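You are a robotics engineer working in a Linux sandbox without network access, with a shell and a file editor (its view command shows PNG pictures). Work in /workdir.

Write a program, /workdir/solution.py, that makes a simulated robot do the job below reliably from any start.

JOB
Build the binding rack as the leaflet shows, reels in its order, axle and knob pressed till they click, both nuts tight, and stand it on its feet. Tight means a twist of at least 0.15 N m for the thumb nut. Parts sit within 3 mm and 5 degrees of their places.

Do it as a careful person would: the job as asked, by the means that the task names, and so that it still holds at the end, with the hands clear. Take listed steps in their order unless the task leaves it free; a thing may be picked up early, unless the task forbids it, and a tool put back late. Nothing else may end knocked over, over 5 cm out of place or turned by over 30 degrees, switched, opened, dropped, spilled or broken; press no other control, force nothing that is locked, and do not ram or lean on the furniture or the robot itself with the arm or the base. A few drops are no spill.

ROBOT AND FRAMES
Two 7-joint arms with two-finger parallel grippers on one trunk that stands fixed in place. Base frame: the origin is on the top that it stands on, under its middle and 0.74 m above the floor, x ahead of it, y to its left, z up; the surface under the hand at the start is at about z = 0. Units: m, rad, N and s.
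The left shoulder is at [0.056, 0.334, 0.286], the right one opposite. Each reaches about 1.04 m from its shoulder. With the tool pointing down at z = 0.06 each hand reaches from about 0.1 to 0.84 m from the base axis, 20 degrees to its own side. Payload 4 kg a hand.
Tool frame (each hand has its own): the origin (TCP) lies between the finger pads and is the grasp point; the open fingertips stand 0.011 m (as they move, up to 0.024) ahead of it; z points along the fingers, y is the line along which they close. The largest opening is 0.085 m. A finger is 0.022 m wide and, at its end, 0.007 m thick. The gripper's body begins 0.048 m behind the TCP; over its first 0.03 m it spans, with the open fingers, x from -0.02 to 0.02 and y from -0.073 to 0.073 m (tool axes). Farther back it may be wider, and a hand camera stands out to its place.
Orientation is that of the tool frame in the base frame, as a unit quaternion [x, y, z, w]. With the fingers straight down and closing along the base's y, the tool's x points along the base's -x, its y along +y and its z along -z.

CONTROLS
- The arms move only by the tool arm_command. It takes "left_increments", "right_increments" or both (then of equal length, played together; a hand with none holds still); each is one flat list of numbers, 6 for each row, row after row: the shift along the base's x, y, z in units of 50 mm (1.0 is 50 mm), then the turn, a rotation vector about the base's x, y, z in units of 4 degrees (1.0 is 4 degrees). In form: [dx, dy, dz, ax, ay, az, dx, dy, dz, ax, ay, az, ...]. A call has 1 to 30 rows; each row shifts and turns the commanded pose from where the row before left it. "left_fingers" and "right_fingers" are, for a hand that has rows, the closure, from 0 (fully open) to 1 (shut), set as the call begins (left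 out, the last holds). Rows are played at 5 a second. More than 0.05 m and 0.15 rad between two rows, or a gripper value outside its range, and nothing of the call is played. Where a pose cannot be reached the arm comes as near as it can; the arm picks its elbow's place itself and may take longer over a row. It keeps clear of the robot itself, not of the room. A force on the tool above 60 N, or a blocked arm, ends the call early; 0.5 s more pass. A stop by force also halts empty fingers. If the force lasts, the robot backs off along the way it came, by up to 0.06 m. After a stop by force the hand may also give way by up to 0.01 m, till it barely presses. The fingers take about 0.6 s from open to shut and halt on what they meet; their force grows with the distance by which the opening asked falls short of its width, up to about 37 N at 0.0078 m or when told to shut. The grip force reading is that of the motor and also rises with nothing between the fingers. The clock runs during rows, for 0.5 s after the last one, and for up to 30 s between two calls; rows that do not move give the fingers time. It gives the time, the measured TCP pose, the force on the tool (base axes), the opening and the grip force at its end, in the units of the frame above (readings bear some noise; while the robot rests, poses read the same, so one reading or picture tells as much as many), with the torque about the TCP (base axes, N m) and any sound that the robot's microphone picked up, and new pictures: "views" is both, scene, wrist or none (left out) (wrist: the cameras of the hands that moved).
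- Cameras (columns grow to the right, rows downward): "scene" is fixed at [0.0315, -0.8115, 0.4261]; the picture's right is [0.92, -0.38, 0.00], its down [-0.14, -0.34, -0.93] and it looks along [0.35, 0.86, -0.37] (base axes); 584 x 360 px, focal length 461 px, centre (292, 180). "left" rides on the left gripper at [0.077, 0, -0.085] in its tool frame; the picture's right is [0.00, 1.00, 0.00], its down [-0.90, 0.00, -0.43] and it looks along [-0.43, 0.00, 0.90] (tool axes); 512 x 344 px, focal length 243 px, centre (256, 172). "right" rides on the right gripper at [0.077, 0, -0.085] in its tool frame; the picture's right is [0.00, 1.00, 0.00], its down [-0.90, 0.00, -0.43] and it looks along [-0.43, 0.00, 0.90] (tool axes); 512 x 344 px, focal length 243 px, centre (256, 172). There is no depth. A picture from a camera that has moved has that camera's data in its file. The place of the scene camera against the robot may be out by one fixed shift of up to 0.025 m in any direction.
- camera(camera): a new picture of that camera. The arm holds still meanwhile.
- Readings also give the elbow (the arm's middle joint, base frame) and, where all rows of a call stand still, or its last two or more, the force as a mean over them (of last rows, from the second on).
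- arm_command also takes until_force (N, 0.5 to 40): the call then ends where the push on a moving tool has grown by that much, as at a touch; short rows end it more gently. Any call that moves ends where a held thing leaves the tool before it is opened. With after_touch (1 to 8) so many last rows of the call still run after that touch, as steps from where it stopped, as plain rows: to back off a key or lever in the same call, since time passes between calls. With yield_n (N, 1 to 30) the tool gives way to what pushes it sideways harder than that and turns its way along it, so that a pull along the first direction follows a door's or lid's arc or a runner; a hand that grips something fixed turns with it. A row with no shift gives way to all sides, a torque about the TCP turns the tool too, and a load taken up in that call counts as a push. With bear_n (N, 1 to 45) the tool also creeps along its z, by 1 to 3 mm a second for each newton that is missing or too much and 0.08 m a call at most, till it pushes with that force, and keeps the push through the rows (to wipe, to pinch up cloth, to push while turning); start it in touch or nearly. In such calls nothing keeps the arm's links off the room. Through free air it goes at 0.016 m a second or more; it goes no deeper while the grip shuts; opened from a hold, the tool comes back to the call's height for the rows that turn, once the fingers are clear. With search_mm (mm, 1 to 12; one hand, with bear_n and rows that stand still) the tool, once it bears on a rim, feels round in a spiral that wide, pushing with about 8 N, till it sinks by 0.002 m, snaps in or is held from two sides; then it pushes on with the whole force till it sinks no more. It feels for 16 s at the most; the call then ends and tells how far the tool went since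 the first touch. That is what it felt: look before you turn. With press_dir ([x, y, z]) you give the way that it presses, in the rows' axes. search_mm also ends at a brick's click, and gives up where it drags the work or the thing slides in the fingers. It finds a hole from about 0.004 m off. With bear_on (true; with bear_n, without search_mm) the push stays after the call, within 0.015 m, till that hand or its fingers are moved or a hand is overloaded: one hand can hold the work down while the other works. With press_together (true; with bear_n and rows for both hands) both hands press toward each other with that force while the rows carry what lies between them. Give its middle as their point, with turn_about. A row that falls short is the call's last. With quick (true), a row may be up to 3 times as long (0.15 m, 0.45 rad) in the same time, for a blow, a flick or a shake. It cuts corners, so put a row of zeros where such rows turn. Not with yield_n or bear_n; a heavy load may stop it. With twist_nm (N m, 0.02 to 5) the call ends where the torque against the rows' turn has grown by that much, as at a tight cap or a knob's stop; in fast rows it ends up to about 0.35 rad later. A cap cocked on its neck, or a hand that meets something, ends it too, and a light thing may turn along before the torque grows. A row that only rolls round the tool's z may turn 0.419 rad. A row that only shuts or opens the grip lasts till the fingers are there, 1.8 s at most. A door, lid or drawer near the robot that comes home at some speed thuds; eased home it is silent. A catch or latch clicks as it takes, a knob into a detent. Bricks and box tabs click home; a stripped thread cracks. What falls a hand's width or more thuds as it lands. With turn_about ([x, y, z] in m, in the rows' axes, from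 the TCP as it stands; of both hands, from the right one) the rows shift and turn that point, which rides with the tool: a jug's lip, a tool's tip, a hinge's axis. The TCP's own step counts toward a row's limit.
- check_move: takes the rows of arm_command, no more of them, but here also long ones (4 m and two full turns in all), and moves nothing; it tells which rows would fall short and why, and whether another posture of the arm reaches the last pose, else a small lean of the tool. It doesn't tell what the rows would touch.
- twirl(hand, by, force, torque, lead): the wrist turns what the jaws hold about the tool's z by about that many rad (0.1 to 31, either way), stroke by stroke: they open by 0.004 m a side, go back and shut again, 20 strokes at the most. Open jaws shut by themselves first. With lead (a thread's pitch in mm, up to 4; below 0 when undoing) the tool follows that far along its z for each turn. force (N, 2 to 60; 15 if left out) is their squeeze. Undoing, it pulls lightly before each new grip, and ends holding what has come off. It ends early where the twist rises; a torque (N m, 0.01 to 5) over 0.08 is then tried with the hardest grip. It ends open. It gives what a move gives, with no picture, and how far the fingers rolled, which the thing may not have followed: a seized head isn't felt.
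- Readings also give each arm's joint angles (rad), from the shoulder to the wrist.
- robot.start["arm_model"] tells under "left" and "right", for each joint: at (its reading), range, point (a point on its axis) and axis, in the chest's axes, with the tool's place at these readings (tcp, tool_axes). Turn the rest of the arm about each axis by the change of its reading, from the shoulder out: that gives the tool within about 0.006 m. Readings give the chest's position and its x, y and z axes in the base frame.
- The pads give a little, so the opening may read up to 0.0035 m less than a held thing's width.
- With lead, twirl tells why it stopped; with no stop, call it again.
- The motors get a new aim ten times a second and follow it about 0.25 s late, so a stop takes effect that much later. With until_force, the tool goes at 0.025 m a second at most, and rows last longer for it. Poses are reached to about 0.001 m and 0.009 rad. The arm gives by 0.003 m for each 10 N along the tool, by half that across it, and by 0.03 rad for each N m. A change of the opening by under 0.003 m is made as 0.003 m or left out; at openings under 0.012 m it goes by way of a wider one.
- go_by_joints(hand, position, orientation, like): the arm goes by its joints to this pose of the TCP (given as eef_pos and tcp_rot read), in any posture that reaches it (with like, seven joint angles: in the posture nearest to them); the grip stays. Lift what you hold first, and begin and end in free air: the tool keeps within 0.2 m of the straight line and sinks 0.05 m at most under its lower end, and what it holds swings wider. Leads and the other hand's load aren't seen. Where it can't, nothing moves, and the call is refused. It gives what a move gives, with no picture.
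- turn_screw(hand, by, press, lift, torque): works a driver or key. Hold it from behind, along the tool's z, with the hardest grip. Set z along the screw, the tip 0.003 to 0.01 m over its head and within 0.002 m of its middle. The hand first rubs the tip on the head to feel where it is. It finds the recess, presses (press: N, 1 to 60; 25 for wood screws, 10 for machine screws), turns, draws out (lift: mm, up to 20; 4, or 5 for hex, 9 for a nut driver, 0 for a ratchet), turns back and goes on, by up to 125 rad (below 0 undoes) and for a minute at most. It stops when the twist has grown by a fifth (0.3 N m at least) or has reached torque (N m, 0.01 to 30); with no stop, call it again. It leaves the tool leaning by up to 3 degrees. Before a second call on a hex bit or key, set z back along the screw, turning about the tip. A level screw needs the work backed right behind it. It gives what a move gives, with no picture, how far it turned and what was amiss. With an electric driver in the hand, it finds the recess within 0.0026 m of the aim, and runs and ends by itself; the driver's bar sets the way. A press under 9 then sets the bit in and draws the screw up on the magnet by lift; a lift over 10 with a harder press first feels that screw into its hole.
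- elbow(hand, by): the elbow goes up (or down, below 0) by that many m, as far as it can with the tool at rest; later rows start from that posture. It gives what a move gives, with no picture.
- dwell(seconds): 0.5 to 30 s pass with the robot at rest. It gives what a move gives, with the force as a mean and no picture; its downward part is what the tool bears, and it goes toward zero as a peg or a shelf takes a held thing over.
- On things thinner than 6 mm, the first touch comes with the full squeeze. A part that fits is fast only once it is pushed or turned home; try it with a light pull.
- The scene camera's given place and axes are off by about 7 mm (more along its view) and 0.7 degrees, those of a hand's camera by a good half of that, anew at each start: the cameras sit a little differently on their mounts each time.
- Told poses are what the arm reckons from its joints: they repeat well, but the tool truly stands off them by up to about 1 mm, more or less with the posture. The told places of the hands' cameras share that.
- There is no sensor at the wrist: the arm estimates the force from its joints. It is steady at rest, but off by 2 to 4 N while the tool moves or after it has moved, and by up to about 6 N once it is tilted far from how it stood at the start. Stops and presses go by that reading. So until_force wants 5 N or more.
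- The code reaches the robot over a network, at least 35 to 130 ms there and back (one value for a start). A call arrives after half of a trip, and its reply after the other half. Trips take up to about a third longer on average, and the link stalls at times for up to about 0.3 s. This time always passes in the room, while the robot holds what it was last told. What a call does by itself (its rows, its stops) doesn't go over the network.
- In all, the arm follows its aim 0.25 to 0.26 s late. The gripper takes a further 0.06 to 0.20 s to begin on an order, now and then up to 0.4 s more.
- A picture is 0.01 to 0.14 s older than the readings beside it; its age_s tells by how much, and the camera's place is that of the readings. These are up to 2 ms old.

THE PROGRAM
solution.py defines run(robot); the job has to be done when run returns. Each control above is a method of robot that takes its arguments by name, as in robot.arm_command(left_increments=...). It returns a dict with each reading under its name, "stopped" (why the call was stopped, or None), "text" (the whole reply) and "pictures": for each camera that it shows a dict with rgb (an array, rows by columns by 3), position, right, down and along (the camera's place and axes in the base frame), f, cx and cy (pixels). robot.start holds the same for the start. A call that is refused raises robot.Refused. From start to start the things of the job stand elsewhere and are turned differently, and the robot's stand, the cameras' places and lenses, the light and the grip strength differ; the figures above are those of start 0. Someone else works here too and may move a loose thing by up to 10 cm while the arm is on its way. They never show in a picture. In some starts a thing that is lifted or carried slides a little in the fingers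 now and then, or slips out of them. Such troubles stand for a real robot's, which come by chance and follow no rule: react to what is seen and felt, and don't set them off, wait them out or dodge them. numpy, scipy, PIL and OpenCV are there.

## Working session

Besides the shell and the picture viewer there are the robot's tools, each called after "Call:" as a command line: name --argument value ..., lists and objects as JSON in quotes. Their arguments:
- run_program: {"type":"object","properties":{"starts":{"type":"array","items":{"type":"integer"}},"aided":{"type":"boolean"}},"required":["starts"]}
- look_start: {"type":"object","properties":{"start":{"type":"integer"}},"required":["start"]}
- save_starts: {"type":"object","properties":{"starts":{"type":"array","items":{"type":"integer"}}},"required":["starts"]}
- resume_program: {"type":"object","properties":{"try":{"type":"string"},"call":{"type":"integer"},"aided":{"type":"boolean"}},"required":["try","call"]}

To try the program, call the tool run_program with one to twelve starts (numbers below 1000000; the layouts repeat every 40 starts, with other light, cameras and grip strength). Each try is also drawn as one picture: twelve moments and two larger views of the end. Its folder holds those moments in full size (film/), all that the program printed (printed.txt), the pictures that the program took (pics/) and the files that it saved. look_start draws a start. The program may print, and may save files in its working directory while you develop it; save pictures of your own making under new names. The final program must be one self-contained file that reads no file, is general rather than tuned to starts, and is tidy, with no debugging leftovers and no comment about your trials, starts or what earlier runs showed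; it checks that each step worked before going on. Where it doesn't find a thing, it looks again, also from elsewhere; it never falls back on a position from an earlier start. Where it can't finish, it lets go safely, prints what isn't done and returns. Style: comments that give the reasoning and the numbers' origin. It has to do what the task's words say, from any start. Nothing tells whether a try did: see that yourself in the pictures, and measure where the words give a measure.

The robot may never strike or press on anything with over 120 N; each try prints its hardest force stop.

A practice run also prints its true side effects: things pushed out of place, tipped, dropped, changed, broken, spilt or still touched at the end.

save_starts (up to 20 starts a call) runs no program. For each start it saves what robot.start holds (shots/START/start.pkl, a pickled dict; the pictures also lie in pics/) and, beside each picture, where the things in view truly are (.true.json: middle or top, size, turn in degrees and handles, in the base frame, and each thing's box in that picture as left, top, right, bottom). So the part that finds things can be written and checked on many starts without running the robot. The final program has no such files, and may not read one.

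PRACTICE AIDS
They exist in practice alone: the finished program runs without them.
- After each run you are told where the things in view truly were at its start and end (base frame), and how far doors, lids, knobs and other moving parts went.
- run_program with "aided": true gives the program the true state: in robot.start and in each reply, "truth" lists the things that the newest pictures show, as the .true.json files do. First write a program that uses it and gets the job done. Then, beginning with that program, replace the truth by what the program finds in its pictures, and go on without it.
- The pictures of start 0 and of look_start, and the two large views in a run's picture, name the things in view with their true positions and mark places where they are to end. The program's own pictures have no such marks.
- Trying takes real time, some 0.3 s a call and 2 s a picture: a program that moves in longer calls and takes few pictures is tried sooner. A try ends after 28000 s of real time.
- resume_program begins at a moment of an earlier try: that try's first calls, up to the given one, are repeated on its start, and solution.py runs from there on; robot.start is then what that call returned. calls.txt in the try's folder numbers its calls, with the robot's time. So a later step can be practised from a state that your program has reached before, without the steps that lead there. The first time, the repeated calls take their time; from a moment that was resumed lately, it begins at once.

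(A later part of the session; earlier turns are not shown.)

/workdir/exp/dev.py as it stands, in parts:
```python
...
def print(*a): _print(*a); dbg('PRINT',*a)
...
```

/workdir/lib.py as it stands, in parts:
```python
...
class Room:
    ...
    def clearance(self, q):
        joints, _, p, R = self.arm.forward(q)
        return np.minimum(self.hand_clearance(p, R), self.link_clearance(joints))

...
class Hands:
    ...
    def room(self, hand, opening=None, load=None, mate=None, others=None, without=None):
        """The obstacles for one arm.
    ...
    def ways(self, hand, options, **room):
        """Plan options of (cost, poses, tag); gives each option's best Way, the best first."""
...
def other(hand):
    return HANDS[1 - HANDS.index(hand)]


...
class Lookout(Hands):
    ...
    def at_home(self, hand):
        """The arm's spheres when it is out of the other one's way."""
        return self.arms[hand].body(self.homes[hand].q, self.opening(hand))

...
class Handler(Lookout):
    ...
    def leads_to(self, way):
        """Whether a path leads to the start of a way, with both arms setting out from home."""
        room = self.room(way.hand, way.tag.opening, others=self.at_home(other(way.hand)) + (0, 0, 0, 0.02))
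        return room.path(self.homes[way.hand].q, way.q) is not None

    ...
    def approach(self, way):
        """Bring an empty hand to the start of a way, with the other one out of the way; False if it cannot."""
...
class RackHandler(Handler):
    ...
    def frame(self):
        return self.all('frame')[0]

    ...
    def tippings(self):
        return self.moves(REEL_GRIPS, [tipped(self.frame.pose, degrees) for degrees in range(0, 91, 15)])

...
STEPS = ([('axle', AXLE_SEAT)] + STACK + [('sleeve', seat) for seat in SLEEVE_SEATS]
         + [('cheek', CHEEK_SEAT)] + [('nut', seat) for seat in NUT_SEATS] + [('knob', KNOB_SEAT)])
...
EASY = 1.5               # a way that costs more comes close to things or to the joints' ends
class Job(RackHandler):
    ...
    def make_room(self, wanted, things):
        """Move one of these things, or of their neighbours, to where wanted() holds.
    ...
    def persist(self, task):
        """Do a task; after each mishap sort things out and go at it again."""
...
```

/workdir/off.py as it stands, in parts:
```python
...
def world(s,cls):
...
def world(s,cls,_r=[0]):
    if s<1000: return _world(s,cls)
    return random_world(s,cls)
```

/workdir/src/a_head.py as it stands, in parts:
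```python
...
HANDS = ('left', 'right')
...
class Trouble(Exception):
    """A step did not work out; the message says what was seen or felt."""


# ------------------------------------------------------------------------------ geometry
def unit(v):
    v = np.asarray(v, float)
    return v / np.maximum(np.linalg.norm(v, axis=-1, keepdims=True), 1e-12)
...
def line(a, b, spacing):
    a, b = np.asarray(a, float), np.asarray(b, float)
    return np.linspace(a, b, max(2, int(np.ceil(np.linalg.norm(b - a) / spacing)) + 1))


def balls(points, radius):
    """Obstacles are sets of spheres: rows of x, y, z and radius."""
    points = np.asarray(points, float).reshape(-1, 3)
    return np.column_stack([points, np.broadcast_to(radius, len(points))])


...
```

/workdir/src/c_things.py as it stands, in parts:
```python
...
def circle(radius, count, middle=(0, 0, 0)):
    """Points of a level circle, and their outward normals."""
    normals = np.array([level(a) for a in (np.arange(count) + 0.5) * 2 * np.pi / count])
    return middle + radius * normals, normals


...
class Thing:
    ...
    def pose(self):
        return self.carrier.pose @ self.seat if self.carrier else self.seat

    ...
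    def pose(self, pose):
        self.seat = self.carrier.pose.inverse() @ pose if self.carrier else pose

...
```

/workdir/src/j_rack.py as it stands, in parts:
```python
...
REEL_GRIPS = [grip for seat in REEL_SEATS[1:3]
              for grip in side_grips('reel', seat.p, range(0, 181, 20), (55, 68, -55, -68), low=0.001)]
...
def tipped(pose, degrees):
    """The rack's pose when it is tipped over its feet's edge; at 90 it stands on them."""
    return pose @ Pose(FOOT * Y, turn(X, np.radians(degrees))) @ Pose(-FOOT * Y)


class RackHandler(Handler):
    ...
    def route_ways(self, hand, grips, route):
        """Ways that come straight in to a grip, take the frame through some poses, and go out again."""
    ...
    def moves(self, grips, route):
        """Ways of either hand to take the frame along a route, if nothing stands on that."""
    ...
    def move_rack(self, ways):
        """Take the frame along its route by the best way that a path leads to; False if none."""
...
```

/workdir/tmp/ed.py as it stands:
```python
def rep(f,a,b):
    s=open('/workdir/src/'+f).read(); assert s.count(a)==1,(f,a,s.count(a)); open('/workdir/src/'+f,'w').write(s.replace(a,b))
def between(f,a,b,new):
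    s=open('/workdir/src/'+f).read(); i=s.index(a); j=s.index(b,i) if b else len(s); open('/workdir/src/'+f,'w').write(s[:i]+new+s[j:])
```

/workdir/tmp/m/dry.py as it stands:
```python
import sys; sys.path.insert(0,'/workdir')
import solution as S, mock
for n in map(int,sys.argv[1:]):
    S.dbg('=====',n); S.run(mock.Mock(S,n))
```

```bash
cd /workdir && cat src/j_rack.py src/k_job.py
```

```text
# ------------------------------------------------------------------- handling the rack itself
# Seats on the frame. The axle's collar ends 3 mm over the board; a spacer and a reel add 40 mm.
AXLE_SEAT = Pose((BOARD - AXLE_STUB) * Z)
SPACER_SEATS = [Pose((BOARD + COLLAR_H + 0.04 * k) * Z) for k in range(5)]
REEL_SEATS = [seat.raised(TURNED['spacer'][1]) for seat in SPACER_SEATS[:4]]
SLEEVE_SEATS = [Pose(rod + (BOARD + k * TURNED['sleeve'][1]) * Z) for k in (0, 1) for rod in RODS]
CHEEK_SEAT = Pose((BOARD + 2 * TURNED['sleeve'][1]) * Z)
NUT_SEATS = [Pose(rod + CHEEK_SEAT.p + BOARD * Z) for rod in RODS]
KNOB_SEAT = CHEEK_SEAT.raised(BOARD)
NUT_TURNS = 6    # from where its thread catches down to the cheek: 6 mm at a pitch of 1 mm
TWIST = 0.25     # N m; the job asks for 0.15, and the torque reading is unsure by 0.1


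def side_grips(kind, point, headings, leans, **options):
    """Grips on the rack by a hand that leans over to one of these headings (degrees)."""
    return [Grip(kind, lean, point, toward + 180 * (lean < 0), **options) for toward in headings for lean in leans]


# Grips in the frame's own axes. A reel is held from the stem's side, a sleeve from outside.
REEL_GRIPS = [grip for seat in REEL_SEATS[1:3]
              for grip in side_grips('reel', seat.p, range(0, 181, 20), (55, 68, -55, -68), low=0.001)]
SLEEVE_GRIPS = [side_grips('sleeve', rod + 0.05 * Z, range(first, first + 161, 20), (55, 68, -55, -68), low=0.01)
                for rod, first in zip(RODS, (130, -110))]
BAR_GRIPS = [grip for sign in (-1, 1) for grip in side_grips(
    'frame', (0.06 * sign, RODS[0, 1], 0), [90 - 90 * sign], (38, 48, -62), width=BAR_TOP - FOOT)]
STEM_GRIPS = [grip for y in (-0.035, -0.01) for grip in side_grips(
    'frame', y * Y, [90], (0, 20, 40, -1, -20, -40, -60), width=2 * STEM_HALF)]
ROD_GRIPS = [Grip('rod', lean, rod, side, low=low) for rod in RODS for side in range(0, 360, 30)
             for lean, low in ((0, 0.165), (38, 0.10))]
NUT_GRIP = Grip('nut', 0)
# The finished rack hangs level from the middle of its end cheek.
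TOP_GRIPS = [Grip('cheek', lean, CHEEK_SEAT.p - 0.035 * Y, side, 2 * STEM_HALF)
             for lean in (0, 20, -20) for side in (90, -90)]


def tipped(pose, degrees):
    """The rack's pose when it is tipped over its feet's edge; at 90 it stands on them."""
    return pose @ Pose(FOOT * Y, turn(X, np.radians(degrees))) @ Pose(-FOOT * Y)


class RackHandler(Handler):
    """Holds, shifts and tips the frame with all that is on it, and turns the nuts."""

    @property
    def frame(self):
        return self.all('frame')[0]

    def route_ways(self, hand, grips, route):
        """Ways that come straight in to a grip, take the frame through some poses, and go out again."""
        options = []
        for grip in grips:
            out = grip.pose @ Pose(-0.11 * Z)
            options.append((0, [route[0] @ out] + [pose @ grip.pose for pose in route] + [route[-1] @ out], grip))
        room = dict(opening=grips[0].opening, others=self.at_home(other(hand)))
        clear = self.room(hand, **room).line_clearance(*sample_lines([poses[:2] for _, poses, _ in options]))
        return self.ways(hand, [option for option, gap in zip(options, clear) if gap > 0],
                         without=self.frame, **room)

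    def moves(self, grips, route):
        """Ways of either hand to take the frame along a route, if nothing stands on that."""
        others = [self.fixtures, spheres_of(t for t in self.things if self.frame not in (t, t.carrier))]
        for a, b in zip(route, route[1:]):
            for share in np.linspace(0, 1, 2 + int(np.dot(a.distance(b), (1, 0.15)) / 0.02))[1:]:
                with supposing(self.frame, a.toward(b, share)):
                    places = spheres_of([self.frame])[:, :2]
                    if room_taken(self.frame, others, 0.002) or (places > self.corner - 0.02).any() \
                            or (places < self.corner - (BENCH_DEPTH, BENCH_WIDTH) + 0.05).any():
                        return []
        return sorted((way for hand in HANDS for way in self.route_ways(hand, grips, route)), key=lambda way: way.cost)

    def reach_round(self, way):
        """From the start of a way, measure the rack and put the open fingers round it."""
        hand, grip, expected = way.hand, way.tag, self.frame.pose
        self.measure(self.look(hand), self.frame)
        if np.dot(self.frame.pose.distance(expected), (1, 0.1)) > 0.012:
            raise Trouble('the frame has been moved')
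        at = self.frame.pose @ grip.pose
        self.way_out[hand] = grip.opening, 0, at @ Pose(-0.11 * Z)
        self.move(hand, at @ Pose(-0.06 * Z))
        if self.move(hand, at, step=0.005, touch=TOUCH + 3):
            self.frame.lost = True
            raise Trouble('the fingers met something at the frame')
        self.settle(hand, at)

    def move_rack(self, ways):
        """Take the frame along its route by the best way that a path leads to; False if none."""
        way = next((way for way in ways[:6] if self.approach(way)), None)
        if not way:
            return False
        hand, grip = way.hand, way.tag
        self.reach_round(way)
        self.close_on(hand, self.frame, grip)
        self.held[hand], self.hold[hand] = self.frame, grip.pose.inverse()
        # The rack's small correction since the planning applies to its whole route.
        correction = self.pose(hand) @ way.poses[1].inverse()
        correction = lying(flat(correction.p), correction.yaw)
        try:
            for pose in way.poses[2:-2]:
                self.move(hand, correction @ pose, step=0.01)
            self.move(hand, (correction @ way.poses[-2]).raised(0.002), step=0.01)
            self.move(hand, self.pose(hand).raised(-0.006), step=0.002, touch=TOUCH + 3)
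        except Trouble:
            self.frame.lost = True
            raise
        finally:
            self.held[hand] = None
            self.way_out[hand] = grip.opening, 0, self.pose(hand) @ Pose(-0.11 * Z)
        self.frame.pose = correction @ way.poses[-2] @ grip.pose.inverse()
        self.withdraw(hand)
        self.measure(self.look(hand), self.frame)
        return True

    def shifts(self, pose):
        """Ways to bring the lying frame to a pose.

        Bare or finished it is carried just over the bench or what lies on that, so that a
        slip does no harm. With loose parts on it, it is slid.
        """
        start, riders = self.frame.pose, self.frame.riders
        carries = [] if riders else itertools.product((STEM_GRIPS, ROD_GRIPS), (0.006, 0.04))
        for grips, lift in [(TOP_GRIPS, 0.006)] if riders and riders[-1].kind == 'knob' else carries:
            route = [start] + [start.toward(pose, share).raised(lift) for share in (0, 0.5, 1)] + [pose]
            if ways := self.moves(grips, route):
                return ways
        return self.moves(BAR_GRIPS, [start, pose])

    def tippings(self):
        return self.moves(REEL_GRIPS, [tipped(self.frame.pose, degrees) for degrees in range(0, 91, 15)])

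    def screw_plans(self, nut):
        """(cost, way to hold the rack, ways to turn the nut with the other hand), the best first.

        On its own the rack turns along before a nut is tight. A hold on a reel or on the
        other rod keeps it back. A stroke of three quarters of a turn is best: what the nut
        sits off the pads' middle then lies across them, and the next grip takes it out.
        """
        plans, options = [], []
        for stroke, spin in itertools.product((4.5, 3.0, 1.5), spins('nut')[::2]):
            at = nut.pose @ spin @ NUT_GRIP.pose
            rolled = [at @ lying(0 * Z, stroke * k / 3) for k in range(4)]
            options.append((0.5 * (4.5 - stroke), [at.raised(0.05)] + rolled, stroke))
        far_rod = int(np.linalg.norm(nut.seat.p[:2] - RODS[:, :2], axis=1).argmax())
        for hand in HANDS:
            holds = [way for grips in (REEL_GRIPS, SLEEVE_GRIPS[far_rod])
                     for way in self.route_ways(hand, grips, [self.frame.pose])]
            tried = []
            for hold in sorted(holds, key=lambda way: way.cost):
                if len(tried) < 5 and all(np.linalg.norm(hold.poses[0].p - p) > 0.06 for p in tried):
                    tried.append(hold.poses[0].p)
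                    body = self.arms[hand].body(hold.q_end, hold.tag.opening) + [0, 0, 0, 0.01]
                    turns = self.ways(other(hand), options, opening=NUT_GRIP.opening, mate=self.frame, others=body)
                    plans += [(hold.cost + way.cost, hold, turns) for way in turns[:1]]
        return sorted(plans, key=lambda plan: plan[0])

    def screw(self, nut, plans):
        """Turn a nut down and tighten it by the best plan that paths lead to; False if none."""
        for _, hold, turns in plans[:4]:
            if not self.approach(hold):
                continue
            self.reach_round(hold)
            hand = other(hold.hand)
            self.set_opening(hand, NUT_GRIP.opening)
            way = self.reach(turns)
            if way:
                self.measure(self.look(hand), self.frame)
                at = Pose(nut.pose.at(NUT_GRIP.pose.p), way.poses[1].R)
                self.way_out[hand] = NUT_GRIP.opening, way.poses[0].p[2], way.poses[0]
                if self.move(hand, at, step=0.005, touch=TOUCH + 3):
                    raise Trouble('the fingers met something at the nut')
                self.turn_tight(hand, nut, at, way.tag, hold)
                self.withdraw(hand)
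                self.go_home(hand)
            self.withdraw(hold.hand)
            if way:
                return True
        return False

    def turn_tight(self, hand, nut, at, stroke, hold):
        """Spin a nut down and tighten it, in strokes that begin at the pose at.

        While it runs freely the other hand stays open, so that the rack can centre itself
        under the turning fingers. The nut is tight once it has resisted twice, the second
        time from a fresh grip and so slowly that the torque reading cannot lag.
        """
        resisted = False
        while not resisted and nut.turned + stroke < (NUT_TURNS - 0.2) * 2 * np.pi:
            resisted = self.stroke(hand, nut, at, stroke, 0.4)
        self.close_on(hold.hand, self.frame, hold.tag)
        while not (self.stroke(hand, nut, at, min(stroke, 2.8), 0.1) and self.stroke(hand, nut, at, 0.8, 0.04)):
            if nut.turned > (NUT_TURNS + 3) * 2 * np.pi:
                nut.lost = True
                raise Trouble('the nut turns and turns without getting tight')
        if nut.turned < (NUT_TURNS - 1.5) * 2 * np.pi:
            raise Trouble('the nut sticks before it is down')

    def stroke(self, hand, nut, at, angle, step):
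        """Grip a nut, turn it in rows of step, let go and roll back; tells whether it resisted."""
        self.settle(hand, at)
        self.close_on(hand, nut, NUT_GRIP)
        # A light push makes the thread catch, and leaves room for the nut's way down.
        self.rows(hand, [[0, 0, -0.0015, 0, 0, 0]])
        stopped = self.roll(hand, angle, step, twist_nm=TWIST)
        rolled = (at.yaw - self.pose(hand).yaw + 0.1) % (2 * np.pi) - 0.1
        nut.turned += rolled
        self.set_opening(hand, NUT_GRIP.opening)
        self.roll(hand, -rolled)
        if stopped and 'torque' not in stopped:
            raise Trouble(f'the {hand} hand was {stopped}')
        return bool(stopped)


# ---------------------------------------------------------------------------------- the job
STACK = [('spacer', SPACER_SEATS[0])] + [
    step for k in range(4) for step in (('reel', REEL_SEATS[k]), ('spacer', SPACER_SEATS[k + 1]))]
STEPS = ([('axle', AXLE_SEAT)] + STACK + [('sleeve', seat) for seat in SLEEVE_SEATS]
         + [('cheek', CHEEK_SEAT)] + [('nut', seat) for seat in NUT_SEATS] + [('knob', KNOB_SEAT)])
THREAD = 0.019           # length of a rod's thread, at whose end a part can rest on the shank
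# How far over its seat a part may stop and be let go. A nut sinks 6 mm before its thread
# catches. The cheek has to be past the rods' shoulders, 8 mm over its seat.
SLACK = {'axle': 0.008, 'cheek': 0.004, 'nut': 0.0095, 'knob': 0.007}
# Where else over its seat a part can come to rest on its shaft.
PERCHES = {'nut': (0.003, 0.0065), 'knob': (0.002,), 'axle': (0.003,)}
TRIES = 8
EASY = 1.5               # a way that costs more comes close to things or to the joints' ends


class Job(RackHandler):
    def __init__(self, robot):
        super().__init__(robot)
        self.done = 0            # steps of STEPS that are finished
        self.fast = set()        # parts that have clicked home or are tight

    def place_for(self, step):
        kind, seat = STEPS[step]
        return Place(self.frame, seat, AXLE_STUB if kind == 'axle' else TIP_Z - seat.p[2], SLACK.get(kind, 0.008))

    def parts_for(self, step):
        kind, seat = STEPS[step]
        colour = self.order[REEL_SEATS.index(seat)] if kind == 'reel' else None
        return [part for part in self.all(kind) if part.colour == colour and part not in self.frame.riders[:step]]

    def find_lost(self):
        """Find what is astray. A part may have slid down its shaft or back into the holder."""
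        for thing in sorted((t for t in self.things if t.lost), key=lambda t: t.carrier is not None):
            places = [(thing.carrier, thing.seat)] if thing.carrier or thing.pose.p[2] < 0.002 else []
            if thing is self.frame:
                pose = thing.pose
                degrees = np.degrees(np.arccos(np.clip(pose.R[2, 2], -1, 1)))
                places = [(None, tipped(pose, end - degrees)) for end in (0, 90)]
                places = [(None, p.raised(z - p.p[2])) for (_, p), z in zip(places, (0, -FOOT))]
            elif thing.kind in TURNED or thing.kind == 'cheek':
                seats = [(self.all('holder')[0], seat) for kind, seat in HOLDER_SEATS if kind == thing.kind]
                if self.done < len(STEPS) and thing in self.parts_for(self.done):
                    seat = STEPS[self.done][1]
                    seats += [(self.frame, seat.raised(dz)) for dz in (0, *PERCHES.get(thing.kind, ()))]
                    if thing.kind in ('sleeve', 'cheek'):
                        seats += [(self.frame, Pose(flat(seat.p) + (TIP_Z - THREAD) * Z))]
                places += [(carrier, seat) for carrier, seat in seats
                           if np.hypot(*(carrier.pose.at(seat.p) - thing.pose.p)[:2]) < 0.02]
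            self.find(thing, places)

    def relocate(self, thing, poses, wanted):
        """Move a thing to the first of these poses that it can get to and where wanted() holds."""
        for pose in poses:
            place = Place(None, pose)
            if thing is self.frame:
                ways = self.shifts(pose)
            else:
                ways = list(itertools.islice(self.plans([thing], place), 2))
            with supposing(thing, pose):
                if not (ways and wanted()):
                    continue
            if thing is self.frame:
                if self.move_rack(ways):
                    return True
            elif hand := self.fetch(ways):
                self.lower(hand, place)
                self.let_go(hand, place)
                return True
        return False

    def make_room(self, wanted, things):
        """Move one of these things, or of their neighbours, to where wanted() holds.

        If no single move does that, a neighbour is cleared away to give the next try more room.
        """
        neighbours = self.neighbours(things)
        for thing in things[:1] + neighbours + things[1:]:
            if thing in neighbours:
                with supposing(thing, Pose((-2, 0, 0))):
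                    if not wanted():
                        continue
            if self.relocate(thing, self.free_poses(thing)[:60 if thing.kind in BOARDS else 6], wanted):
                return
        for thing in neighbours:
            away = [pose for pose in self.free_poses(thing)
                    if all(np.linalg.norm(pose.p - near.middle) > 0.25 for near in things)]
            if self.relocate(thing, away[:6], lambda: True):
                return
        raise Trouble(f'the hands cannot get at the {things[0].name} as they need to')

    def workable(self):
        """Whether, with the frame where it is, a hand gets to each seat and to both nuts with ease."""
        before = [(thing, thing.carrier, thing.seat) for thing in self.things if thing.carrier is not self.frame]
        try:
            for step in range(self.done, len(STEPS)):
                place, part = self.place_for(step), self.parts_for(step)[0]
                part.put_on(self.frame, place.seat)
                if part.kind == 'nut':
                    costs = (cost - 1 for cost, *_ in self.screw_plans(part))
                else:
                    costs = (way.cost for grip in grips(part, USUAL_LEANS.get(part.kind, (38, 0))) for hand in HANDS
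                             for way in self.put_ways(hand, part, grip.pose.inverse(), grip.opening, place))
                if not any(cost < EASY for cost in costs):
                    return False
            return True
        finally:
            for thing, carrier, seat in before:
                thing.put_on(carrier, seat)

    def neighbours(self, things):
        """The loose things near these, the nearest first."""
        loose = {t: min(np.linalg.norm(flat(t.middle - thing.middle)) for thing in things) for t in self.things
                 if t.carrier is None and t.kind not in ('leaflet', 'holder', 'axle') and t not in things}
        return sorted((t for t in loose if loose[t] < 0.3), key=loose.get)

    def install(self):
        """Put the next part on."""
        place, parts = self.place_for(self.done), self.parts_for(self.done)
        if any(part.carrier is self.frame and part.seat.distance(place.seat)[0] < place.slack for part in parts):
            return
        hand = next((hand for hand in HANDS if self.held[hand] in parts), None)
        for _ in range(5):
            hand = hand or self.fetch(self.plans(parts, place))
            if hand:
                part = self.held[hand]
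                part.turned = 0.0
                self.lower(hand, place)
                if part.kind in ('axle', 'knob') and self.press(hand):
                    self.fast.add(part)
                return self.let_go(hand, place)
            self.make_room(lambda: any(self.plans(parts, place)),
                           [part for part in parts if part.carrier is None][:1] + [self.frame])
        raise Trouble(f'the {parts[0].name} cannot be taken as its seat requires')

    def press_home(self, part):
        """Press on a part's top with shut fingertips till it clicks."""
        top = part.pose.at((0, 0, part.height)) + (finger_reach(0) + 0.025) * Z
        ways = []
        for hand in HANDS:
            poses = [Pose(top, tool_axes(side)) for side in np.radians(np.arange(0, 360, 30))]
            ways += self.ways(hand, [(0, [pose.raised(0.03), pose.raised(-0.025)], None) for pose in poses],
                              opening=0.0, mate=self.frame, others=self.at_home(other(hand)))
        for way in sorted(ways, key=lambda way: way.cost)[:6]:
            hand = way.hand
            self.go_home(other(hand))
            if self.reach([way]):
                self.measure(self.look(hand), self.frame)
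                self.set_opening(hand, 0)
                self.way_out[hand] = 0, way.poses[0].p[2], way.poses[0]
                self.settle(hand, Pose(flat(part.pose.p) + top[2] * Z, way.poses[0].R))
                self.heard.clear()
                touched = self.move(hand, self.pose(hand).raised(-0.032), step=0.004, touch=TOUCH)
                if not (touched and (self.clicked() or self.press(hand))):
                    raise Trouble(f'the {part.name} did not click')
                self.withdraw(hand)
                return
        raise Trouble(f'no free way leads to the top of the {part.name}')

    def tighten(self, nut):
        for _ in range(3):
            if self.screw(nut, self.screw_plans(nut)):
                return
            self.make_room(lambda: self.screw_plans(nut), [self.frame])
        raise Trouble('the hands find no room to tighten a nut')

    def step(self):
        """Put the next part on, and make it fast if it is one of those."""
        self.install()
        part = self.frame.riders[self.done]
        if part not in self.fast and part.kind in ('axle', 'knob', 'nut'):
            (self.tighten if part.kind == 'nut' else self.press_home)(part)
            self.fast.add(part)
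        self.done += 1

    def stand_up(self):
        """Tip the rack onto its feet, first turning it to where an arm can do that with ease."""
        def easy():
            return [way for way in self.tippings() if way.cost < EASY]

        for _ in range(3):
            if self.frame.fallen or self.move_rack(easy()):
                return
            self.make_room(easy, [self.frame])
        raise Trouble('the hands find no room to stand the rack up')

    def clear_away(self):
        """Bring both hands out of close quarters, the higher one first."""
        for hand in sorted(HANDS, key=lambda hand: -self.pose(hand).p[2]):
            self.withdraw(hand)

    def persist(self, task):
        """Do a task; after each mishap sort things out and go at it again."""
        for attempt in range(TRIES):
            try:
                self.clear_away()
                self.find_lost()
                # A part that has twice failed to go on is gripped anew.
                wanted = self.parts_for(self.done) if self.done < len(STEPS) and attempt % 3 < 2 else []
                for hand in HANDS:
                    if self.held[hand] and self.held[hand] not in wanted:
                        self.put_down(hand)
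                return task()
            except (Trouble, self.robot.Refused) as mishap:
                print('Mishap:', mishap)
        raise Trouble('that did not get better with more tries')

    def prepare(self):
        """While the frame is bare and easy to carry, move it if it lies badly for the work to come."""
        for _ in range(4):
            if self.workable():
                return
            self.make_room(self.workable, [self.frame])

    def build(self):
        self.persist(self.prepare)
        while self.done < len(STEPS):
            self.persist(self.step)
        self.persist(self.stand_up)

    def park(self):
        """Put down what the hands still hold and take them out of the way, as far as that works."""
        for action, hand in itertools.product((self.withdraw, self.put_down, self.go_home), HANDS):
            if self.homes and (self.held[hand] or action != self.put_down):
                with contextlib.suppress(Trouble, self.robot.Refused):
                    action(hand)


def run(robot):
    job = Job(robot)
    try:
        job.survey()
        job.build()
    except (Trouble, robot.Refused) as mishap:
        left = [kind for kind, _ in STEPS[job.done:]]
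        print(f'Stopped: {mishap}. Not done:', ', '.join(left + ['standing the rack up']))
    else:
        print('The rack is built and stands on its feet.')
    job.park()
```

```bash
cd /workdir && pkill -f tmp/dry.py; cat tmp/dry.py; cat mock.py | head -120; cat off.py; cat exp/dev.py
```

```text
from off import *
import sys
class Dry(Job):
    log=[]
    def look(s,h): return None
    def measure(s,v,t): return True
    def measure_hold(s,v,h): pass
    def call(s,c,**k):
        s.reading=getattr(s.robot,c)(**k)
        for h,t in s.held.items():
            if t is not None: t.pose=s.pose(h)@s.hold[h]
        return None
    def close_on(s,h,t,g): s.set_opening(h,g.width); t.gripped=g.width
    def move(s,h,goal,step=0.02,touch=None):
        if touch and s.held[h] is not None and s.held[h].kind=='frame': goal=goal.raised(0.004)
        super().move(h,goal,step); 
        q=s.joints(h)
        if not s.arms[h].within(q*0.98): s.log.append('LIMIT %s'%q.round(2))
        return False
    def lower(s,h,pl):
        s.bring(h,pl); s.move(h,s.tool_for(h,pl.pose).raised(pl.rise+0.012)); s.move(h,s.tool_for(h,pl.pose))
    def press(s,h): return True
    def press_home(s,p): pass
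    def turn_tight(s,h,n,at,stroke,hold): s.log.append('turn %s %.1f'%(h[0],stroke))
    def take(s,t,w): s.log.append('%s:%s%.0f/%.1f'%(t.kind[:2],w.hand[0],np.degrees(w.tag.lean),w.cost)); super().take(t,w)
    def reach_round(s,w): s.log.append('RACK:%s%.0f/%.1f[%d]@%.2f,%.2f,%.0f'%(w.hand[0],np.degrees(w.tag.lean),w.cost,len(w.poses),*s.frame.pose.p[:2],np.degrees(s.frame.pose.yaw))); super().reach_round(w)
    def make_room(s,w,th):
        c=time.process_time(); s.log.append('ROOM(%s'%th[0].name)
        try: super().make_room(w,th)
        finally: s.log.append('%.0fs)'%(time.process_time()-c))
    def persist(s,task):
        s.clear_away(); task()
if __name__=='__main__':
  for s in map(int,sys.argv[1:]):
    J=world(s,Dry); J.log=[]; c=time.process_time()
    try: J.build(); r='OK'
    except Trouble as e: r='FAIL %s'%e
    print(s,r,'cpu %.0f t %.0f'%(time.process_time()-c,J.reading['t']),' '.join(J.log),flush=True)
"""Kinematic stand-in for the robot, for dry runs of the planner."""
import sys, numpy as np, pickle, os
sys.path.insert(0,'/workdir')
from tools import load
from scipy.spatial.transform import Rotation
class Mock:
    class Refused(Exception): pass
    def __init__(s,S,n):
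        s.S=S; s.start=load(n); s.arms={h:S.Arm(s.start,h) for h in S.HANDS}; s.o=dict(s.start); s.o['text']=''
        s.q={h:np.array(s.start[h+'_joint angles']) for h in S.HANDS}
    def rd(s):
        s.o=dict(s.o)
        for h in s.q:
            _,_,p,R=s.arms[h].forward(s.q[h]); s.o[h+'_eef_pos']=list(p.round(4)); s.o[h+'_tcp_rot']=Rotation.from_matrix(R).as_quat(); s.o[h+'_joint angles']=s.q[h]
        return s.o
    def go_by_joints(s,hand,position,orientation,like):
        s.o['t']+=0.8+np.abs(s.q[hand]-like).max()/0.35; s.q[hand]=np.array(like); return s.rd()
    def arm_command(s,**k):
        for h in s.q:
            if h+'_fingers' in k: s.o[h+'_gripper_width']=0.085*(1-k[h+'_fingers'])
            _,_,p,R=s.arms[h].forward(s.q[h])
            for r in np.reshape(k.get(h+'_increments',[]),(-1,6)):
                p=p+r[:3]*0.05; R=Rotation.from_rotvec(r[3:]*np.radians(4)).as_matrix()@R; s.o['t']+=0.2
                s.q[h]=s.arms[h].follow(s.q[h][None],p[None],R[None])[0][0]
        return s.rd()
    def camera(s,camera): return {'pictures':s.start['pictures']}
import sys; sys.path.insert(0,'/workdir')
from tools import *
from lib import *
import lib, time
np.set_printoptions(precision=4,suppress=True,linewidth=170)
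def views_of(d, calibrated=False):
    mounts={h:np.zeros(6) for h in HANDS}; V=[]
    D=dumps(d+'/views.pkl')
    for i,r in enumerate(D):
        h=r['hand'] or HANDS[i%2]
        v=View(r['picture'],r['mount'] if calibrated else mounts[h],Pose(r['p'],r['R']),r['opening'],r['parts']); v.hand=h; v.rec=r; V.append(v)
    return V,mounts
SURV={int(d.split('start')[1]):d for d in sorted(glob.glob('/workdir/runs/009_*')+glob.glob('/workdir/runs/010_*'))}
KIND={'rack frame':'frame','spacer ring':'spacer','binding reel':'reel','rail sleeve':'sleeve','end cheek':'cheek','reel axle':'axle','thumb nut':'nut','axle knob':'knob'}
def true_things(tr):
    T=[]
    for t in tr:
        k=KIND.get(t['name'])
        if not k: continue
        P=lying([*t['centre'][:2],t['foot_top_z'][0]],np.radians(t['yaw']))
        if k in('frame','cheek'): P=P@Pose((0,0.033,0))
        T.append(Thing(k,P))
    return T
def draw(v,things,k=3,crop=None,scene=None):
    im=cv2.resize(v.rgb,None,fx=k,fy=k,interpolation=cv2.INTER_CUBIC)
    for t in things:
        if t.kind=='leaflet': p=t.balls()[:,:3]; s=v.sees(p)
        else:
            p=t.outline(v.camera.p)[0]
            s=v.sees(p,np.vstack([o.balls() for o in (scene or things) if o is not t and o is not t.carrier]+[np.zeros((0,4))]))
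        for u,ok in zip((v.project(p)+0.5)*k-0.5,s):
            if abs(u).max()<5000: cv2.circle(im,(int(round(u[0])),int(round(u[1]))),1,(0,255,0) if ok else (255,0,0),-1)
    return im
import mock
def world(s,cls):
    c,T=pickle.load(open('/workdir/tmp/worlds.pkl','rb'))[s]
    J=cls(mock.Mock(lib,s)); J.corner=c; J.floor=0.0
    J.things=[Thing(k,Pose(p,R),col) for k,col,p,R in T]
    h=J.all('holder')[0]
    for t in J.all('axle')+J.all('sleeve'): t.put_on(h,h.pose.inverse()@t.pose)
    J.order=list(REEL_HUES)
    J.find_homes()
    return J
import io
class _U(pickle.Unpickler):
    def persistent_load(s,n): return STEPS[int(n[4:])][1] if n.startswith("STEP") else getattr(lib,n)
def job_at(run,n):
    d,extra=_U(open('/workdir/runs/%s/ck_%d.pkl'%(run,n),'rb')).load()
    J=Job.__new__(Job); J.__dict__.update(d); s=int(run.split('start')[1])
    M=mock.Mock(lib,s%40); M.arms=J.arms; M.o=dict(J.reading); M.q={h:J.joints(h) for h in HANDS}; M.o['stopped']=None; M.o['text']=''; J.robot=M
    return J,extra
def random_world(seed,cls):
    W=pickle.load(open('/workdir/tmp/worlds.pkl','rb')); rng=np.random.default_rng(seed); S=sorted(W)
    s=S[rng.integers(len(S))]; J=world(s,cls); F=J.fixtures[J.fixtures[:,2]<0.06]
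    def gap(a,B):
        A=a.balls(); return (np.linalg.norm(A[:,None,:2]-B[:,:2],axis=2)-A[:,3:]-B[:,3]).min()
    placed=J.all('leaflet')
    for kind in ('holder','frame','cheek','reel','spacer','nut','knob'):
        pool=[(np.append(c,0)-Thing(k,Pose(p,R)).middle,Pose(p,R).yaw) for c,T in W.values() for k,col,p,R in T if k==kind]
        for t in J.all(kind):
            for n in range(10000):
                d,yaw=pool[rng.integers(len(pool))]
                xy=J.corner-d[:2]+rng.normal(0,0.015 if kind=='holder' else 0.04+n*1e-4,2)
                t.pose=lying(0*Z,yaw if kind=='holder' else rng.uniform(0,7)); t.pose=t.pose.moved(flat(np.append(xy,0)-t.middle))
                b=t.balls()[:,:2]
                if gap(t,spheres_of(placed))>0.02 and gap(t,F)>0.012 and (b<J.corner-0.04).all() and (b>J.corner-(0.74,1.08)).all(): break
            placed.append(t)
    return J
_world=world
def world(s,cls,_r=[0]):
    if s<1000: return _world(s,cls)
    return random_world(s,cls)


# ---- development harness
import pickle as _pk, time as _tm
np.set_printoptions(precision=4, suppress=True, linewidth=170)
_LOG=open('dev.txt','w'); _VIEWS=open('views.pkl','wb'); _N=[0]; _T0=_tm.time()
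_print=print
def dbg(*a): _print(*a,file=_LOG,flush=True)
_call=Hands.call
def _call2(self,control,**k):
    _N[0]+=1
    try: st=_call(self,control,**k)
    except Exception as e: dbg(_N[0],'REFUSED',control,e); raise
    h=k.get('hand') or ('left' if 'left_increments' in k else 'right'); o=self.reading
    ex=[l[:150] for l in o['text'].split('\n') if not l.startswith(('left_','right_','chest','t:','left joints','right joints'))]
    n=len(k.get(h+'_increments',[]))//6
    ex=[e for e in ex if e]
    if n==1 and len(k)==1 and not ex: return st
    dbg(' ',_N[0],'t%.0f'%o['t'],'r%.0f'%(_tm.time()-_T0),control[:5],h[0],n or '',{a:(round(b,2) if isinstance(b,float) else b) for a,b in k.items() if a not in('hand','position','orientation','like') and 'incr' not in a} or '',np.array(o[h+'_eef_pos']),'F',np.array(o[h+'_ft_force']),'w',o[h+'_gripper_width'],('dq %.2f'%np.abs(np.array(k['like'])-self.joints(h)).max()) if 'like' in k else '',ex or '')
    return st
Hands.call=_call2
_K={'frame':'rack frame','spacer':'spacer ring','reel':'binding reel','sleeve':'rail sleeve','cheek':'end cheek','axle':'reel axle','nut':'thumb nut','knob':'axle knob','holder':'rail holder'}
def _mid(t): return t.pose.at((0,-0.033,0.1075)) if t.kind=='frame' else t.middle
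_vinit=View.__init__
def _vinit2(self,picture,mount,tool,opening,parts):
    _vinit(self,picture,mount,tool,opening,parts)
    import sys; f=sys._getframe(1); st=[]
    while f and len(st)<5: st.append(f.f_code.co_name); f=f.f_back
    hand=sys._getframe(1).f_locals.get('hand'); H=sys._getframe(1).f_locals.get('self')
    things=[(t.kind,t.name,t.pose.p,t.pose.R,t.lost) for t in getattr(H,'things',[])]
    self.n=_N[0]
    for tr in (getattr(getattr(H,'robot',None),'_truth',None) or []) if things else []:
        c=[t for t in H.things if _K.get(t.kind)==tr['name'] and t.kind!='holder']
        if c:
            e,t=min(((_mid(t)-tr['centre'],t) for t in c),key=lambda x:np.linalg.norm(x[0]))
            if np.linalg.norm(e)>(0.004 if t in H.held.values() else 0.008): dbg('    OFF v%d'%_N[0],tr['name'],tr['centre'],'tilt',tr['tilt'],'nearest',t.name,(e*1000).round(0),'held' if t in H.held.values() else '','lost' if any(t.lost for t in c) else '')
    _pk.dump(dict(n=_N[0],hand=hand,stack=st,picture=picture,mount=mount.copy(),p=tool.p,R=tool.R,opening=opening,parts=parts,things=things,truth=getattr(getattr(H,'robot',None),'_truth',None)),_VIEWS); _VIEWS.flush()
View.__init__=_vinit2
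class _Robot:
    def __init__(s,r): s._r=r; s._truth=r.start.get('truth')
    def __getattr__(s,a): return getattr(s._r,a)
    def camera(s,**k):
        _N[0]+=1; o=s._r.camera(**k); s._truth=o.get('truth'); return o
    def check_move(s,**k):
        _N[0]+=1; return s._r.check_move(**k)
def _true(H,thing):
    K={'frame':'rack frame','spacer':'spacer ring','reel':'binding reel','sleeve':'rail sleeve','cheek':'end cheek','axle':'reel axle','nut':'thumb nut','knob':'axle knob','holder':'rail holder'}
    m=_mid(thing)
    c=[t for t in getattr(H.robot,'_truth',None) or [] if t['name']==K[thing.kind]]
    if not c: return ''
    t=min(c,key=lambda t:np.linalg.norm(t['centre']-m))
    return 'est-true %s tilt %s'%(((m-t['centre'])*1000).round(1),t.get('tilt'))+(' dyaw %.1f'%np.degrees(wrap(thing.pose.yaw-np.radians(t['yaw']))) if thing.kind in BOARDS else '')
_last=[]
_fit=fit
def fit(*a,**k):
    _last.append(_fit(*a,**k)); return _last[-1]
def _wrap(name,get):
    f=getattr(Lookout,name)
    def g(self,view,x,*a,**k):
        t=get(self,x); p=t.pose; _last.clear(); r='LOST'
        try: r=f(self,view,x,*a,**k); return r
        finally: dbg('   ',name,'v%d'%view.n,t.name,r,' '.join('%d/%.2f'%l[0] for l in _last),'moved',((t.middle-(p@t.pose.inverse()).at(t.middle))*1000).round(1),'turn',np.degrees(to_rotvec(t.pose.R@p.R.T)).round(1),_true(self,t))
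    setattr(Lookout,name,g)
_wrap('measure',lambda s,x:x); _wrap('measure_hold',lambda s,x:s.held[x])
def _trace(cls,name,before=None,after=None):
    f=getattr(cls,name)
    def g(self,*a,**k):
        if before: dbg('==',name,*before(self,*a,**k))
        c=_tm.process_time(); r=f(self,*a,**k)
        if after: dbg('   ',name,'->',*after(self,r,*a,**k),'cpu %.0f'%(_tm.process_time()-c))
        return r
    setattr(cls,name,g)
_trace(Handler,'take',lambda s,t,w:(t.name,t.pose.p,w.hand,'lean %.0f'%np.degrees(w.tag.lean),'side %.0f'%np.degrees(heading(w.poses[-1].R[:,0])),'cost %.2f'%w.cost))
_trace(Handler,'feel_in',lambda s,h,top:('SHORT',s.held[h].name,s.held[h].pose.p,top),lambda s,r,h,top:(r,s.held[h].pose.p))
_trace(Handler,'lower',None,lambda s,r,h,pl:(s.held[h].name,'off seat',((s.held[h].pose.p-pl.pose.p)*1000).round(1)))
_trace(Handler,'put_down',lambda s,h:(h,s.held[h].name))
_trace(Lookout,'find',lambda s,t,pl:(t.name,t.pose.p,len(pl)),lambda s,r,t,pl:(t.pose.p,'fallen' if t.fallen else '',t.carrier and t.carrier.name,_true(s,t)))
_trace(RackHandler,'reach_round',lambda s,w:(w.hand,'lean %.0f'%np.degrees(w.tag.lean),w.tag.pose.p,'cost %.2f'%w.cost,'route',len(w.poses),'frame',s.frame.pose.p,'yaw %.0f'%np.degrees(s.frame.pose.yaw)))
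_trace(Job,'make_room',lambda s,w,th:([t.name for t in th],),lambda s,r,w,th:())
_trace(RackHandler,'stroke',None,lambda s,r,h,n,*a:(r,'turns %.2f'%(n.turned/2/np.pi)))
_trace(RackHandler,'screw_plans',None,lambda s,r,n:([(round(c,2),h.hand,t[0].tag) for c,h,t in r[:4]],))
def print(*a): _print(*a); dbg('PRINT',*a)
import io as _io, base64 as _b64, zlib as _zl, types as _ty, traceback as _tb
class _P(_pk.Pickler):
    def persistent_id(s,o):
        if isinstance(o,Pose):
            for k,(_,seat) in enumerate(STEPS):
                if o is seat: return 'STEP%d'%k
        if isinstance(o,(type,_ty.FunctionType)) and globals().get(o.__name__) is o and o.__module__==Pose.__module__: return o.__name__
class _U(_pk.Unpickler):
    def persistent_load(s,n): return STEPS[int(n[4:])][1] if n.startswith('STEP') else globals()[n]
def ckpt(job,label='',**extra):
    d={k:v for k,v in job.__dict__.items() if k not in('robot',)}
    d['reading']={k:v for k,v in job.reading.items() if k not in('pictures','truth')}
    with open('ck_%d.pkl'%_N[0],'wb') as f: _P(f).dump((d,extra))
    dbg('## ckpt',_N[0],label)
def _ck(cls,name):
    if not hasattr(cls,name): return
    f=getattr(cls,name)
    def g(self,*a,**k):
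        ckpt(self,name+' %d'%self.done); return f(self,*a,**k)
    setattr(cls,name,g)
for _n in ('step','lower','tighten','stand_up','press_home','find_lost_'): _ck(Job,_n)
_STATE=None
def experiment(job,extra): job.build()
_run=run
def run(robot):
    _pk.dump({k:v for k,v in robot.start.items() if k!='pictures'},open('start.pkl','wb'))
    try:
        if _STATE:
            d,extra=_U(_io.BytesIO(_zl.decompress(_b64.b64decode(_STATE[1])))).load(); _N[0]=_STATE[0]
            job=Job.__new__(Job); job.__dict__.update(d); job.robot=_Robot(robot)
            if not hasattr(job,'done'):
                job.done=len(job.frame.riders); job.fast=set(job.frame.riders[:1]); job.way_out=dict.fromkeys(HANDS)
                for k,r in enumerate(job.frame.riders): r.seat=STEPS[k][1]
            for t in job.things: t.__dict__.setdefault('turned',0.0)
            experiment(job,extra)
        else: _run(_Robot(robot))
    except Exception: dbg(_tb.format_exc(limit=-3)); print('EXC',_tb.format_exc().splitlines()[-1])
    finally: dbg('real %.0f s, cpu %.0f s'%(_tm.time()-_T0,_tm.process_time()))
```

```bash
cd /workdir && cat tmp/d1.txt tmp/d2.txt | cut -c1-90; cat tmp/f1.py tmp/ed.py summ.py resume.sh build.sh
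```

```text
1 OK cpu 33 t 529 ax:l0/0.3 sp:l38/0.3 re:l38/0.2 sp:l38/0.2 re:r38/0.2 sp:r38/0.8 re:r38/
1000 OK cpu 22 t 519 ax:l0/0.3 sp:r38/0.2 re:r38/0.5 sp:r38/0.2 re:r38/0.4 sp:r38/0.3 re:l
1001 OK cpu 60 t 561 ROOM(frame RACK:r20/1.0[7]@0.33,-0.15,61 9s) ax:l0/0.1 sp:r38/0.2 re:
1002 OK cpu 65 t 605 ROOM(frame RACK:r20/0.7[7]@0.34,-0.09,37 8s) ax:l0/0.1 sp:l38/0.2 re:
1003 OK cpu 27 t 547 ax:l0/0.2 sp:l38/0.8 re:l38/0.5 sp:l38/0.9 re:l38/1.3 sp:l38/1.0 re:l
1004 OK cpu 36 t 549 ROOM(frame RACK:l-20/0.5[7]@0.33,0.02,-29 6s) ax:l0/0.1 sp:r38/0.2 re
1005 OK cpu 32 t 534 ax:l0/0.4 sp:l38/0.3 re:r38/0.2 sp:r38/0.2 re:r38/0.9 sp:r38/0.3 re:l
1006 FAIL the hands find no room to stand the rack up cpu 38 t 523 ROOM(frame RACK:l20/0.6
1007 FAIL the spacer cannot be taken as its seat requires cpu 120 t 291 ax:l0/0.3 sp:r38/0
1008 OK cpu 30 t 531 ROOM(frame RACK:r-20/1.2[7]@0.15,0.09,160 6s) ax:l0/0.1 sp:l38/0.2 re
1009 OK cpu 30 t 541 ROOM(frame RACK:r0/0.7[7]@0.37,0.05,11 5s) ax:l0/0.1 sp:r38/0.2 re:r3
1020 OK cpu 29 t 541 ROOM(frame RACK:l0/0.6[7]@0.45,0.24,-78 7s) ax:l0/0.3 sp:l38/0.5 re:l
1021 FAIL the nut cannot be taken as its seat requires cpu 372 t 523 ROOM(frame RACK:l-20/
1022 FAIL the hands find no room to stand the rack up cpu 42 t 572 ROOM(frame RACK:r20/0.5
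1023 OK cpu 23 t 521 ax:l0/0.2 sp:l38/0.3 re:l38/0.3 sp:l38/0.7 re:l38/0.8 sp:l38/1.1 re:l
from dry import *
def upto(s,n):
    J=world(s,Dry); J.log=[]
    while J.done<n: J.persist(J.step)
    return J
if __name__=='__main__':
    J=upto(1,9); place,parts=J.place_for(9),J.parts_for(9); print(parts[0].pose.p)
    for c,p,ways in J.plans(parts,place):
        for w in ways[:6]:
            h=w.hand; J.go_home(other(h)); J.set_opening(h,w.tag.opening); room=J.room(h,others=J.body(other(h))+[0,0,0,0.02])
            print('%.2f'%c,h,'%.0f'%np.degrees(w.tag.lean),'%.2f'%w.cost,w.poses[0].p,w.q.round(2),J.joints(h).round(2),room.clearance(np.array([w.q])),room.path(J.joints(h),w.q) is not None)
    for s,n in((7,6),):
        J=upto(s,n); p=J.parts_for(n)[0]; print(p.pose.p)
        for hand in HANDS:
          for lean in (0,20,38,48,-20,-40,-60):
            g=Grip('reel',lean); r=J.room(hand,opening=g.opening,without=p,others=J.at_home(other(hand)))
            P=[p.pose@sp@g.pose for sp in spins('reel')]
            cl=r.hand_clearance(np.array([a.p for a in P]),np.array([a.R for a in P])); print(hand,lean,cl.max(),cl.argmax()*15)
def rep(f,a,b):
    s=open('/workdir/src/'+f).read(); assert s.count(a)==1,(f,a,s.count(a)); open('/workdir/src/'+f,'w').write(s.replace(a,b))
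def between(f,a,b,new):
    s=open('/workdir/src/'+f).read(); i=s.index(a); j=s.index(b,i) if b else len(s); open('/workdir/src/'+f,'w').write(s[:i]+new+s[j:])
import sys,glob,re
for d in sorted(glob.glob('/workdir/runs/%s_*'%sys.argv[1])):
    L=open(d+'/dev.txt').read().splitlines(); out=[]
    for l in L:
        if l.startswith('== take'):
            m=re.match(r'== take (.*?) \[.*\] (\w)\w+ lean (\S+)',l); out.append(' %s:%s%s'%(m[1].replace(' reel',''),m[2],'' if m[3] in('0','38') else '/'+m[3]))
        elif l.startswith('SHORT'): out.append('.')
        elif 'measure' in l and ' False ' in l: out.append('<%s F v%s>'%(l.split()[0][7:],l.split()[1][1:]))
        elif 'REFUSED' in l: out.append('<ref>')
        elif 'thud' in l: out.append('<thud %s>'%l.split()[0])
        elif l.startswith(('!!','press')): out.append(' {'+l.strip('! ')[:90]+'}')
        elif l.startswith(('<run','real')) or 'Error' in l[:20]: out.append(' | '+l[:110])
    print(d.split('/')[-1],''.join(out))
#!/bin/bash
# usage: resume.sh RUN CALL [experiment.py]
python - "$1" "$2" <<'P' > tmp/state.py
import sys,zlib,base64
print('_STATE=(%s,%r)'%(sys.argv[2],base64.b64encode(zlib.compress(open('runs/%s/ck_%s.pkl'%(sys.argv[1],sys.argv[2]),'rb').read()))))
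P
./build.sh exp/dev.py tmp/state.py $3
#!/bin/bash
# build.sh [extra files]: library + extras -> solution.py ; library alone -> lib.py
cd /workdir; cat src/*.py > lib.py; cat lib.py "$@" > solution.py
```

```bash
cd /workdir && ./build.sh && cat > tmp/g1.py <<'E'
from f1 import *
class Stop(Exception): pass
for s in (1006,1022):
    J=world(s,Dry); J.log=[]
    J.persist(J.prepare)
    while J.done<len(STEPS): J.persist(J.step)
    easy=lambda:[w for w in J.tippings() if w.cost<EASY]
    J.make_room(easy,[J.frame]); print(J.frame.pose.p,np.degrees(J.frame.pose.yaw),J.corner)
    for w in J.tippings()[:8]:
        h=w.hand; room=J.room(h,w.tag.opening,others=J.at_home(other(h))+(0,0,0,0.02))
        print(h,'%.2f'%w.cost,np.degrees(w.tag.lean).round(),w.poses[0].p,w.q.round(2),J.homes[h].q.round(2),room.clearance(np.array([w.q])),J.leads_to(w))
    pickle.dump(0,open('/dev/null','wb'))
E
time ./py tmp/g1.py
```

```text
[ 0.3433 -0.0233  0.    ] -135.0 [0.74  0.645]
right 1.63 68.0 [ 0.4067 -0.1138  0.1269] [-0.04  1.    0.    1.62 -0.83  1.53 -0.41] [-0.79 -0.14  0.    1.53  0.    1.75  0.  ] [0.054] True
right 1.83 -68.0 [ 0.4067 -0.1138  0.1269] [-0.51  1.22 -0.85  1.6  -0.24  1.19  2.18] [-0.79 -0.14  0.    1.53  0.    1.75  0.  ] [0.0539] True
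[0.2166 0.0233 0.    ] 44.99999999999998 [0.745 0.445]
right 1.05 55.0 [0.1367 0.0793 0.1516] [ 1.66  0.95 -0.26  1.37  0.71  1.73  0.4 ] [-0.79 -0.14  0.    1.53  0.    1.75  0.01] [0.004] False
right 1.17 55.0 [0.1367 0.0793 0.1916] [ 1.66  0.89 -0.27  1.35  0.71  1.8   0.44] [-0.79 -0.14  0.    1.53  0.    1.75  0.01] [0.0089] False
right 1.57 68.0 [0.1262 0.0866 0.1669] [ 1.74  1.08 -0.24  1.21  0.78  1.96  0.41] [-0.79 -0.14  0.    1.53  0.    1.75  0.01] [0.0079] False
right 2.63 68.0 [0.1262 0.0866 0.1269] [ 1.74  1.15 -0.23  1.21  0.77  1.91  0.37] [-0.79 -0.14  0.    1.53  0.    1.75  0.01] [0.0042] False
real	1m16.667s
user	1m13.812s
sys	0m2.771s
```

```bash
cd /workdir && cat > tmp/e1.py <<'E'
from ed import *
rep('j_rack.py','''    def moves(self, grips, route):
        """Ways of either hand to take the frame along a route, if nothing stands on that."""''','''    def moves(self, grips, route, limit=np.inf):
        """The best ways of either hand, up to a cost, to take the frame along a route if nothing stands on that."""''')
rep('j_rack.py','''        return sorted((way for hand in HANDS for way in self.route_ways(hand, grips, route)), key=lambda way: way.cost)
''','''        ways = [way for hand in HANDS for way in self.route_ways(hand, grips, route) if way.cost < limit]
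        return list(itertools.islice(filter(self.leads_to, sorted(ways, key=lambda way: way.cost)[:6]), 2))
''')
rep('j_rack.py','''        way = next((way for way in ways[:6] if self.approach(way)), None)''','''        way = next(filter(self.approach, ways), None)''')
rep('j_rack.py','''    def tippings(self):
        return self.moves(REEL_GRIPS, [tipped(self.frame.pose, degrees) for degrees in range(0, 91, 15)])''','''    def tippings(self, limit):
        return self.moves(REEL_GRIPS, [tipped(self.frame.pose, degrees) for degrees in range(0, 91, 15)], limit)''')
between('k_job.py','''        def easy():
            return [way for way in self.tippings()''','''        raise Trouble('the hands find no room to stand the rack up')''','''        for limit in EASY * np.array([1, 1.5, 2, 3]):
            if self.frame.fallen or self.move_rack(self.tippings(limit)):
                return
            with contextlib.suppress(NoRoom):
                self.make_room(lambda: self.tippings(limit), [self.frame])
''')
rep('k_job.py','''        raise Trouble(f'the hands cannot get at the {things[0].name} as they need to')''','''        raise NoRoom(f'the hands cannot get at the {things[0].name} as they need to')''')
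rep('a_head.py','''    """A step did not work out; the message says what was seen or felt."""
''','''    """A step did not work out; the message says what was seen or felt."""


class NoRoom(Trouble):
    """Nothing can be moved to give the hands more room."""
''')
rep('k_job.py','''            self.make_room(self.workable, [self.frame])

''','''            with contextlib.suppress(NoRoom):
                self.make_room(self.workable, [self.frame])

''')
E
cd tmp && python e1.py && cd .. && ./build.sh && cat > tmp/g2.py <<'E'
from f1 import *
import sys
def show(J,fn,mark=None):
    S=900; im=np.full((800,1150,3),255,np.uint8)
    px=lambda p:(int((0.68-p[1])*S),int((0.8-p[0])*S))
    for b in J.fixtures: 
        if b[2]<0.3: cv2.circle(im,px(b),int(b[3]*S),(150,150,150),1)
    for t in J.things:
        for b in t.balls(): cv2.circle(im,px(b),max(1,int(b[3]*S)),(0,0,255) if t is mark else (0,120,0),1)
        cv2.putText(im,t.kind[:2],px(t.middle),0,0.5,(0,0,0))
    cv2.line(im,px((J.corner[0],-1)),px(J.corner),(0,0,0)); cv2.line(im,px((-1,J.corner[1])),px(J.corner),(0,0,0))
    cv2.imwrite(fn,im); return im
if __name__=='__main__':
  ims=[]
  for s in map(int,sys.argv[1:]):
    J=world(s,Dry); ims.append(show(J,'/workdir/tmp/a.png'))
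    for t in J.things:
        if t.kind in('nut','spacer','knob'): print(s,t.kind,t.pose.p.round(3))
  cv2.imwrite('/workdir/tmp/a.png',cv2.resize(np.hstack(ims),None,fx=0.8,fy=0.8,interpolation=cv2.INTER_AREA))
E
./py tmp/g2.py 1007 1021; time ./py tmp/dry.py 1006 1022 | cut -c1-60
```

```text
1007 spacer [ 0.414 -0.136  0.   ]
1007 spacer [ 0.275 -0.158  0.   ]
1007 spacer [0.443 0.095 0.   ]
1007 spacer [0.415 0.13  0.   ]
1007 spacer [0.327 0.035 0.   ]
1007 nut [0.325 0.405 0.   ]
1007 nut [0.341 0.263 0.   ]
1007 knob [ 0.369 -0.403  0.   ]
1021 spacer [0.226 0.07  0.   ]
1021 spacer [ 0.301 -0.101  0.   ]
1021 spacer [0.456 0.084 0.   ]
1021 spacer [0.3   0.096 0.   ]
1021 spacer [ 0.318 -0.369  0.   ]
1021 nut [0.517 0.412 0.   ]
1021 nut [0.038 0.422 0.   ]
1021 knob [ 0.48  -0.179  0.   ]
1006 OK cpu 31 t 505 ROOM(frame RACK:l20/0.6[7]@0.32,0.03,-1
1022 OK cpu 43 t 552 ROOM(frame RACK:r20/0.5[7]@0.25,-0.11,-
real	1m14.632s
user	1m10.707s
sys	0m3.920s
```

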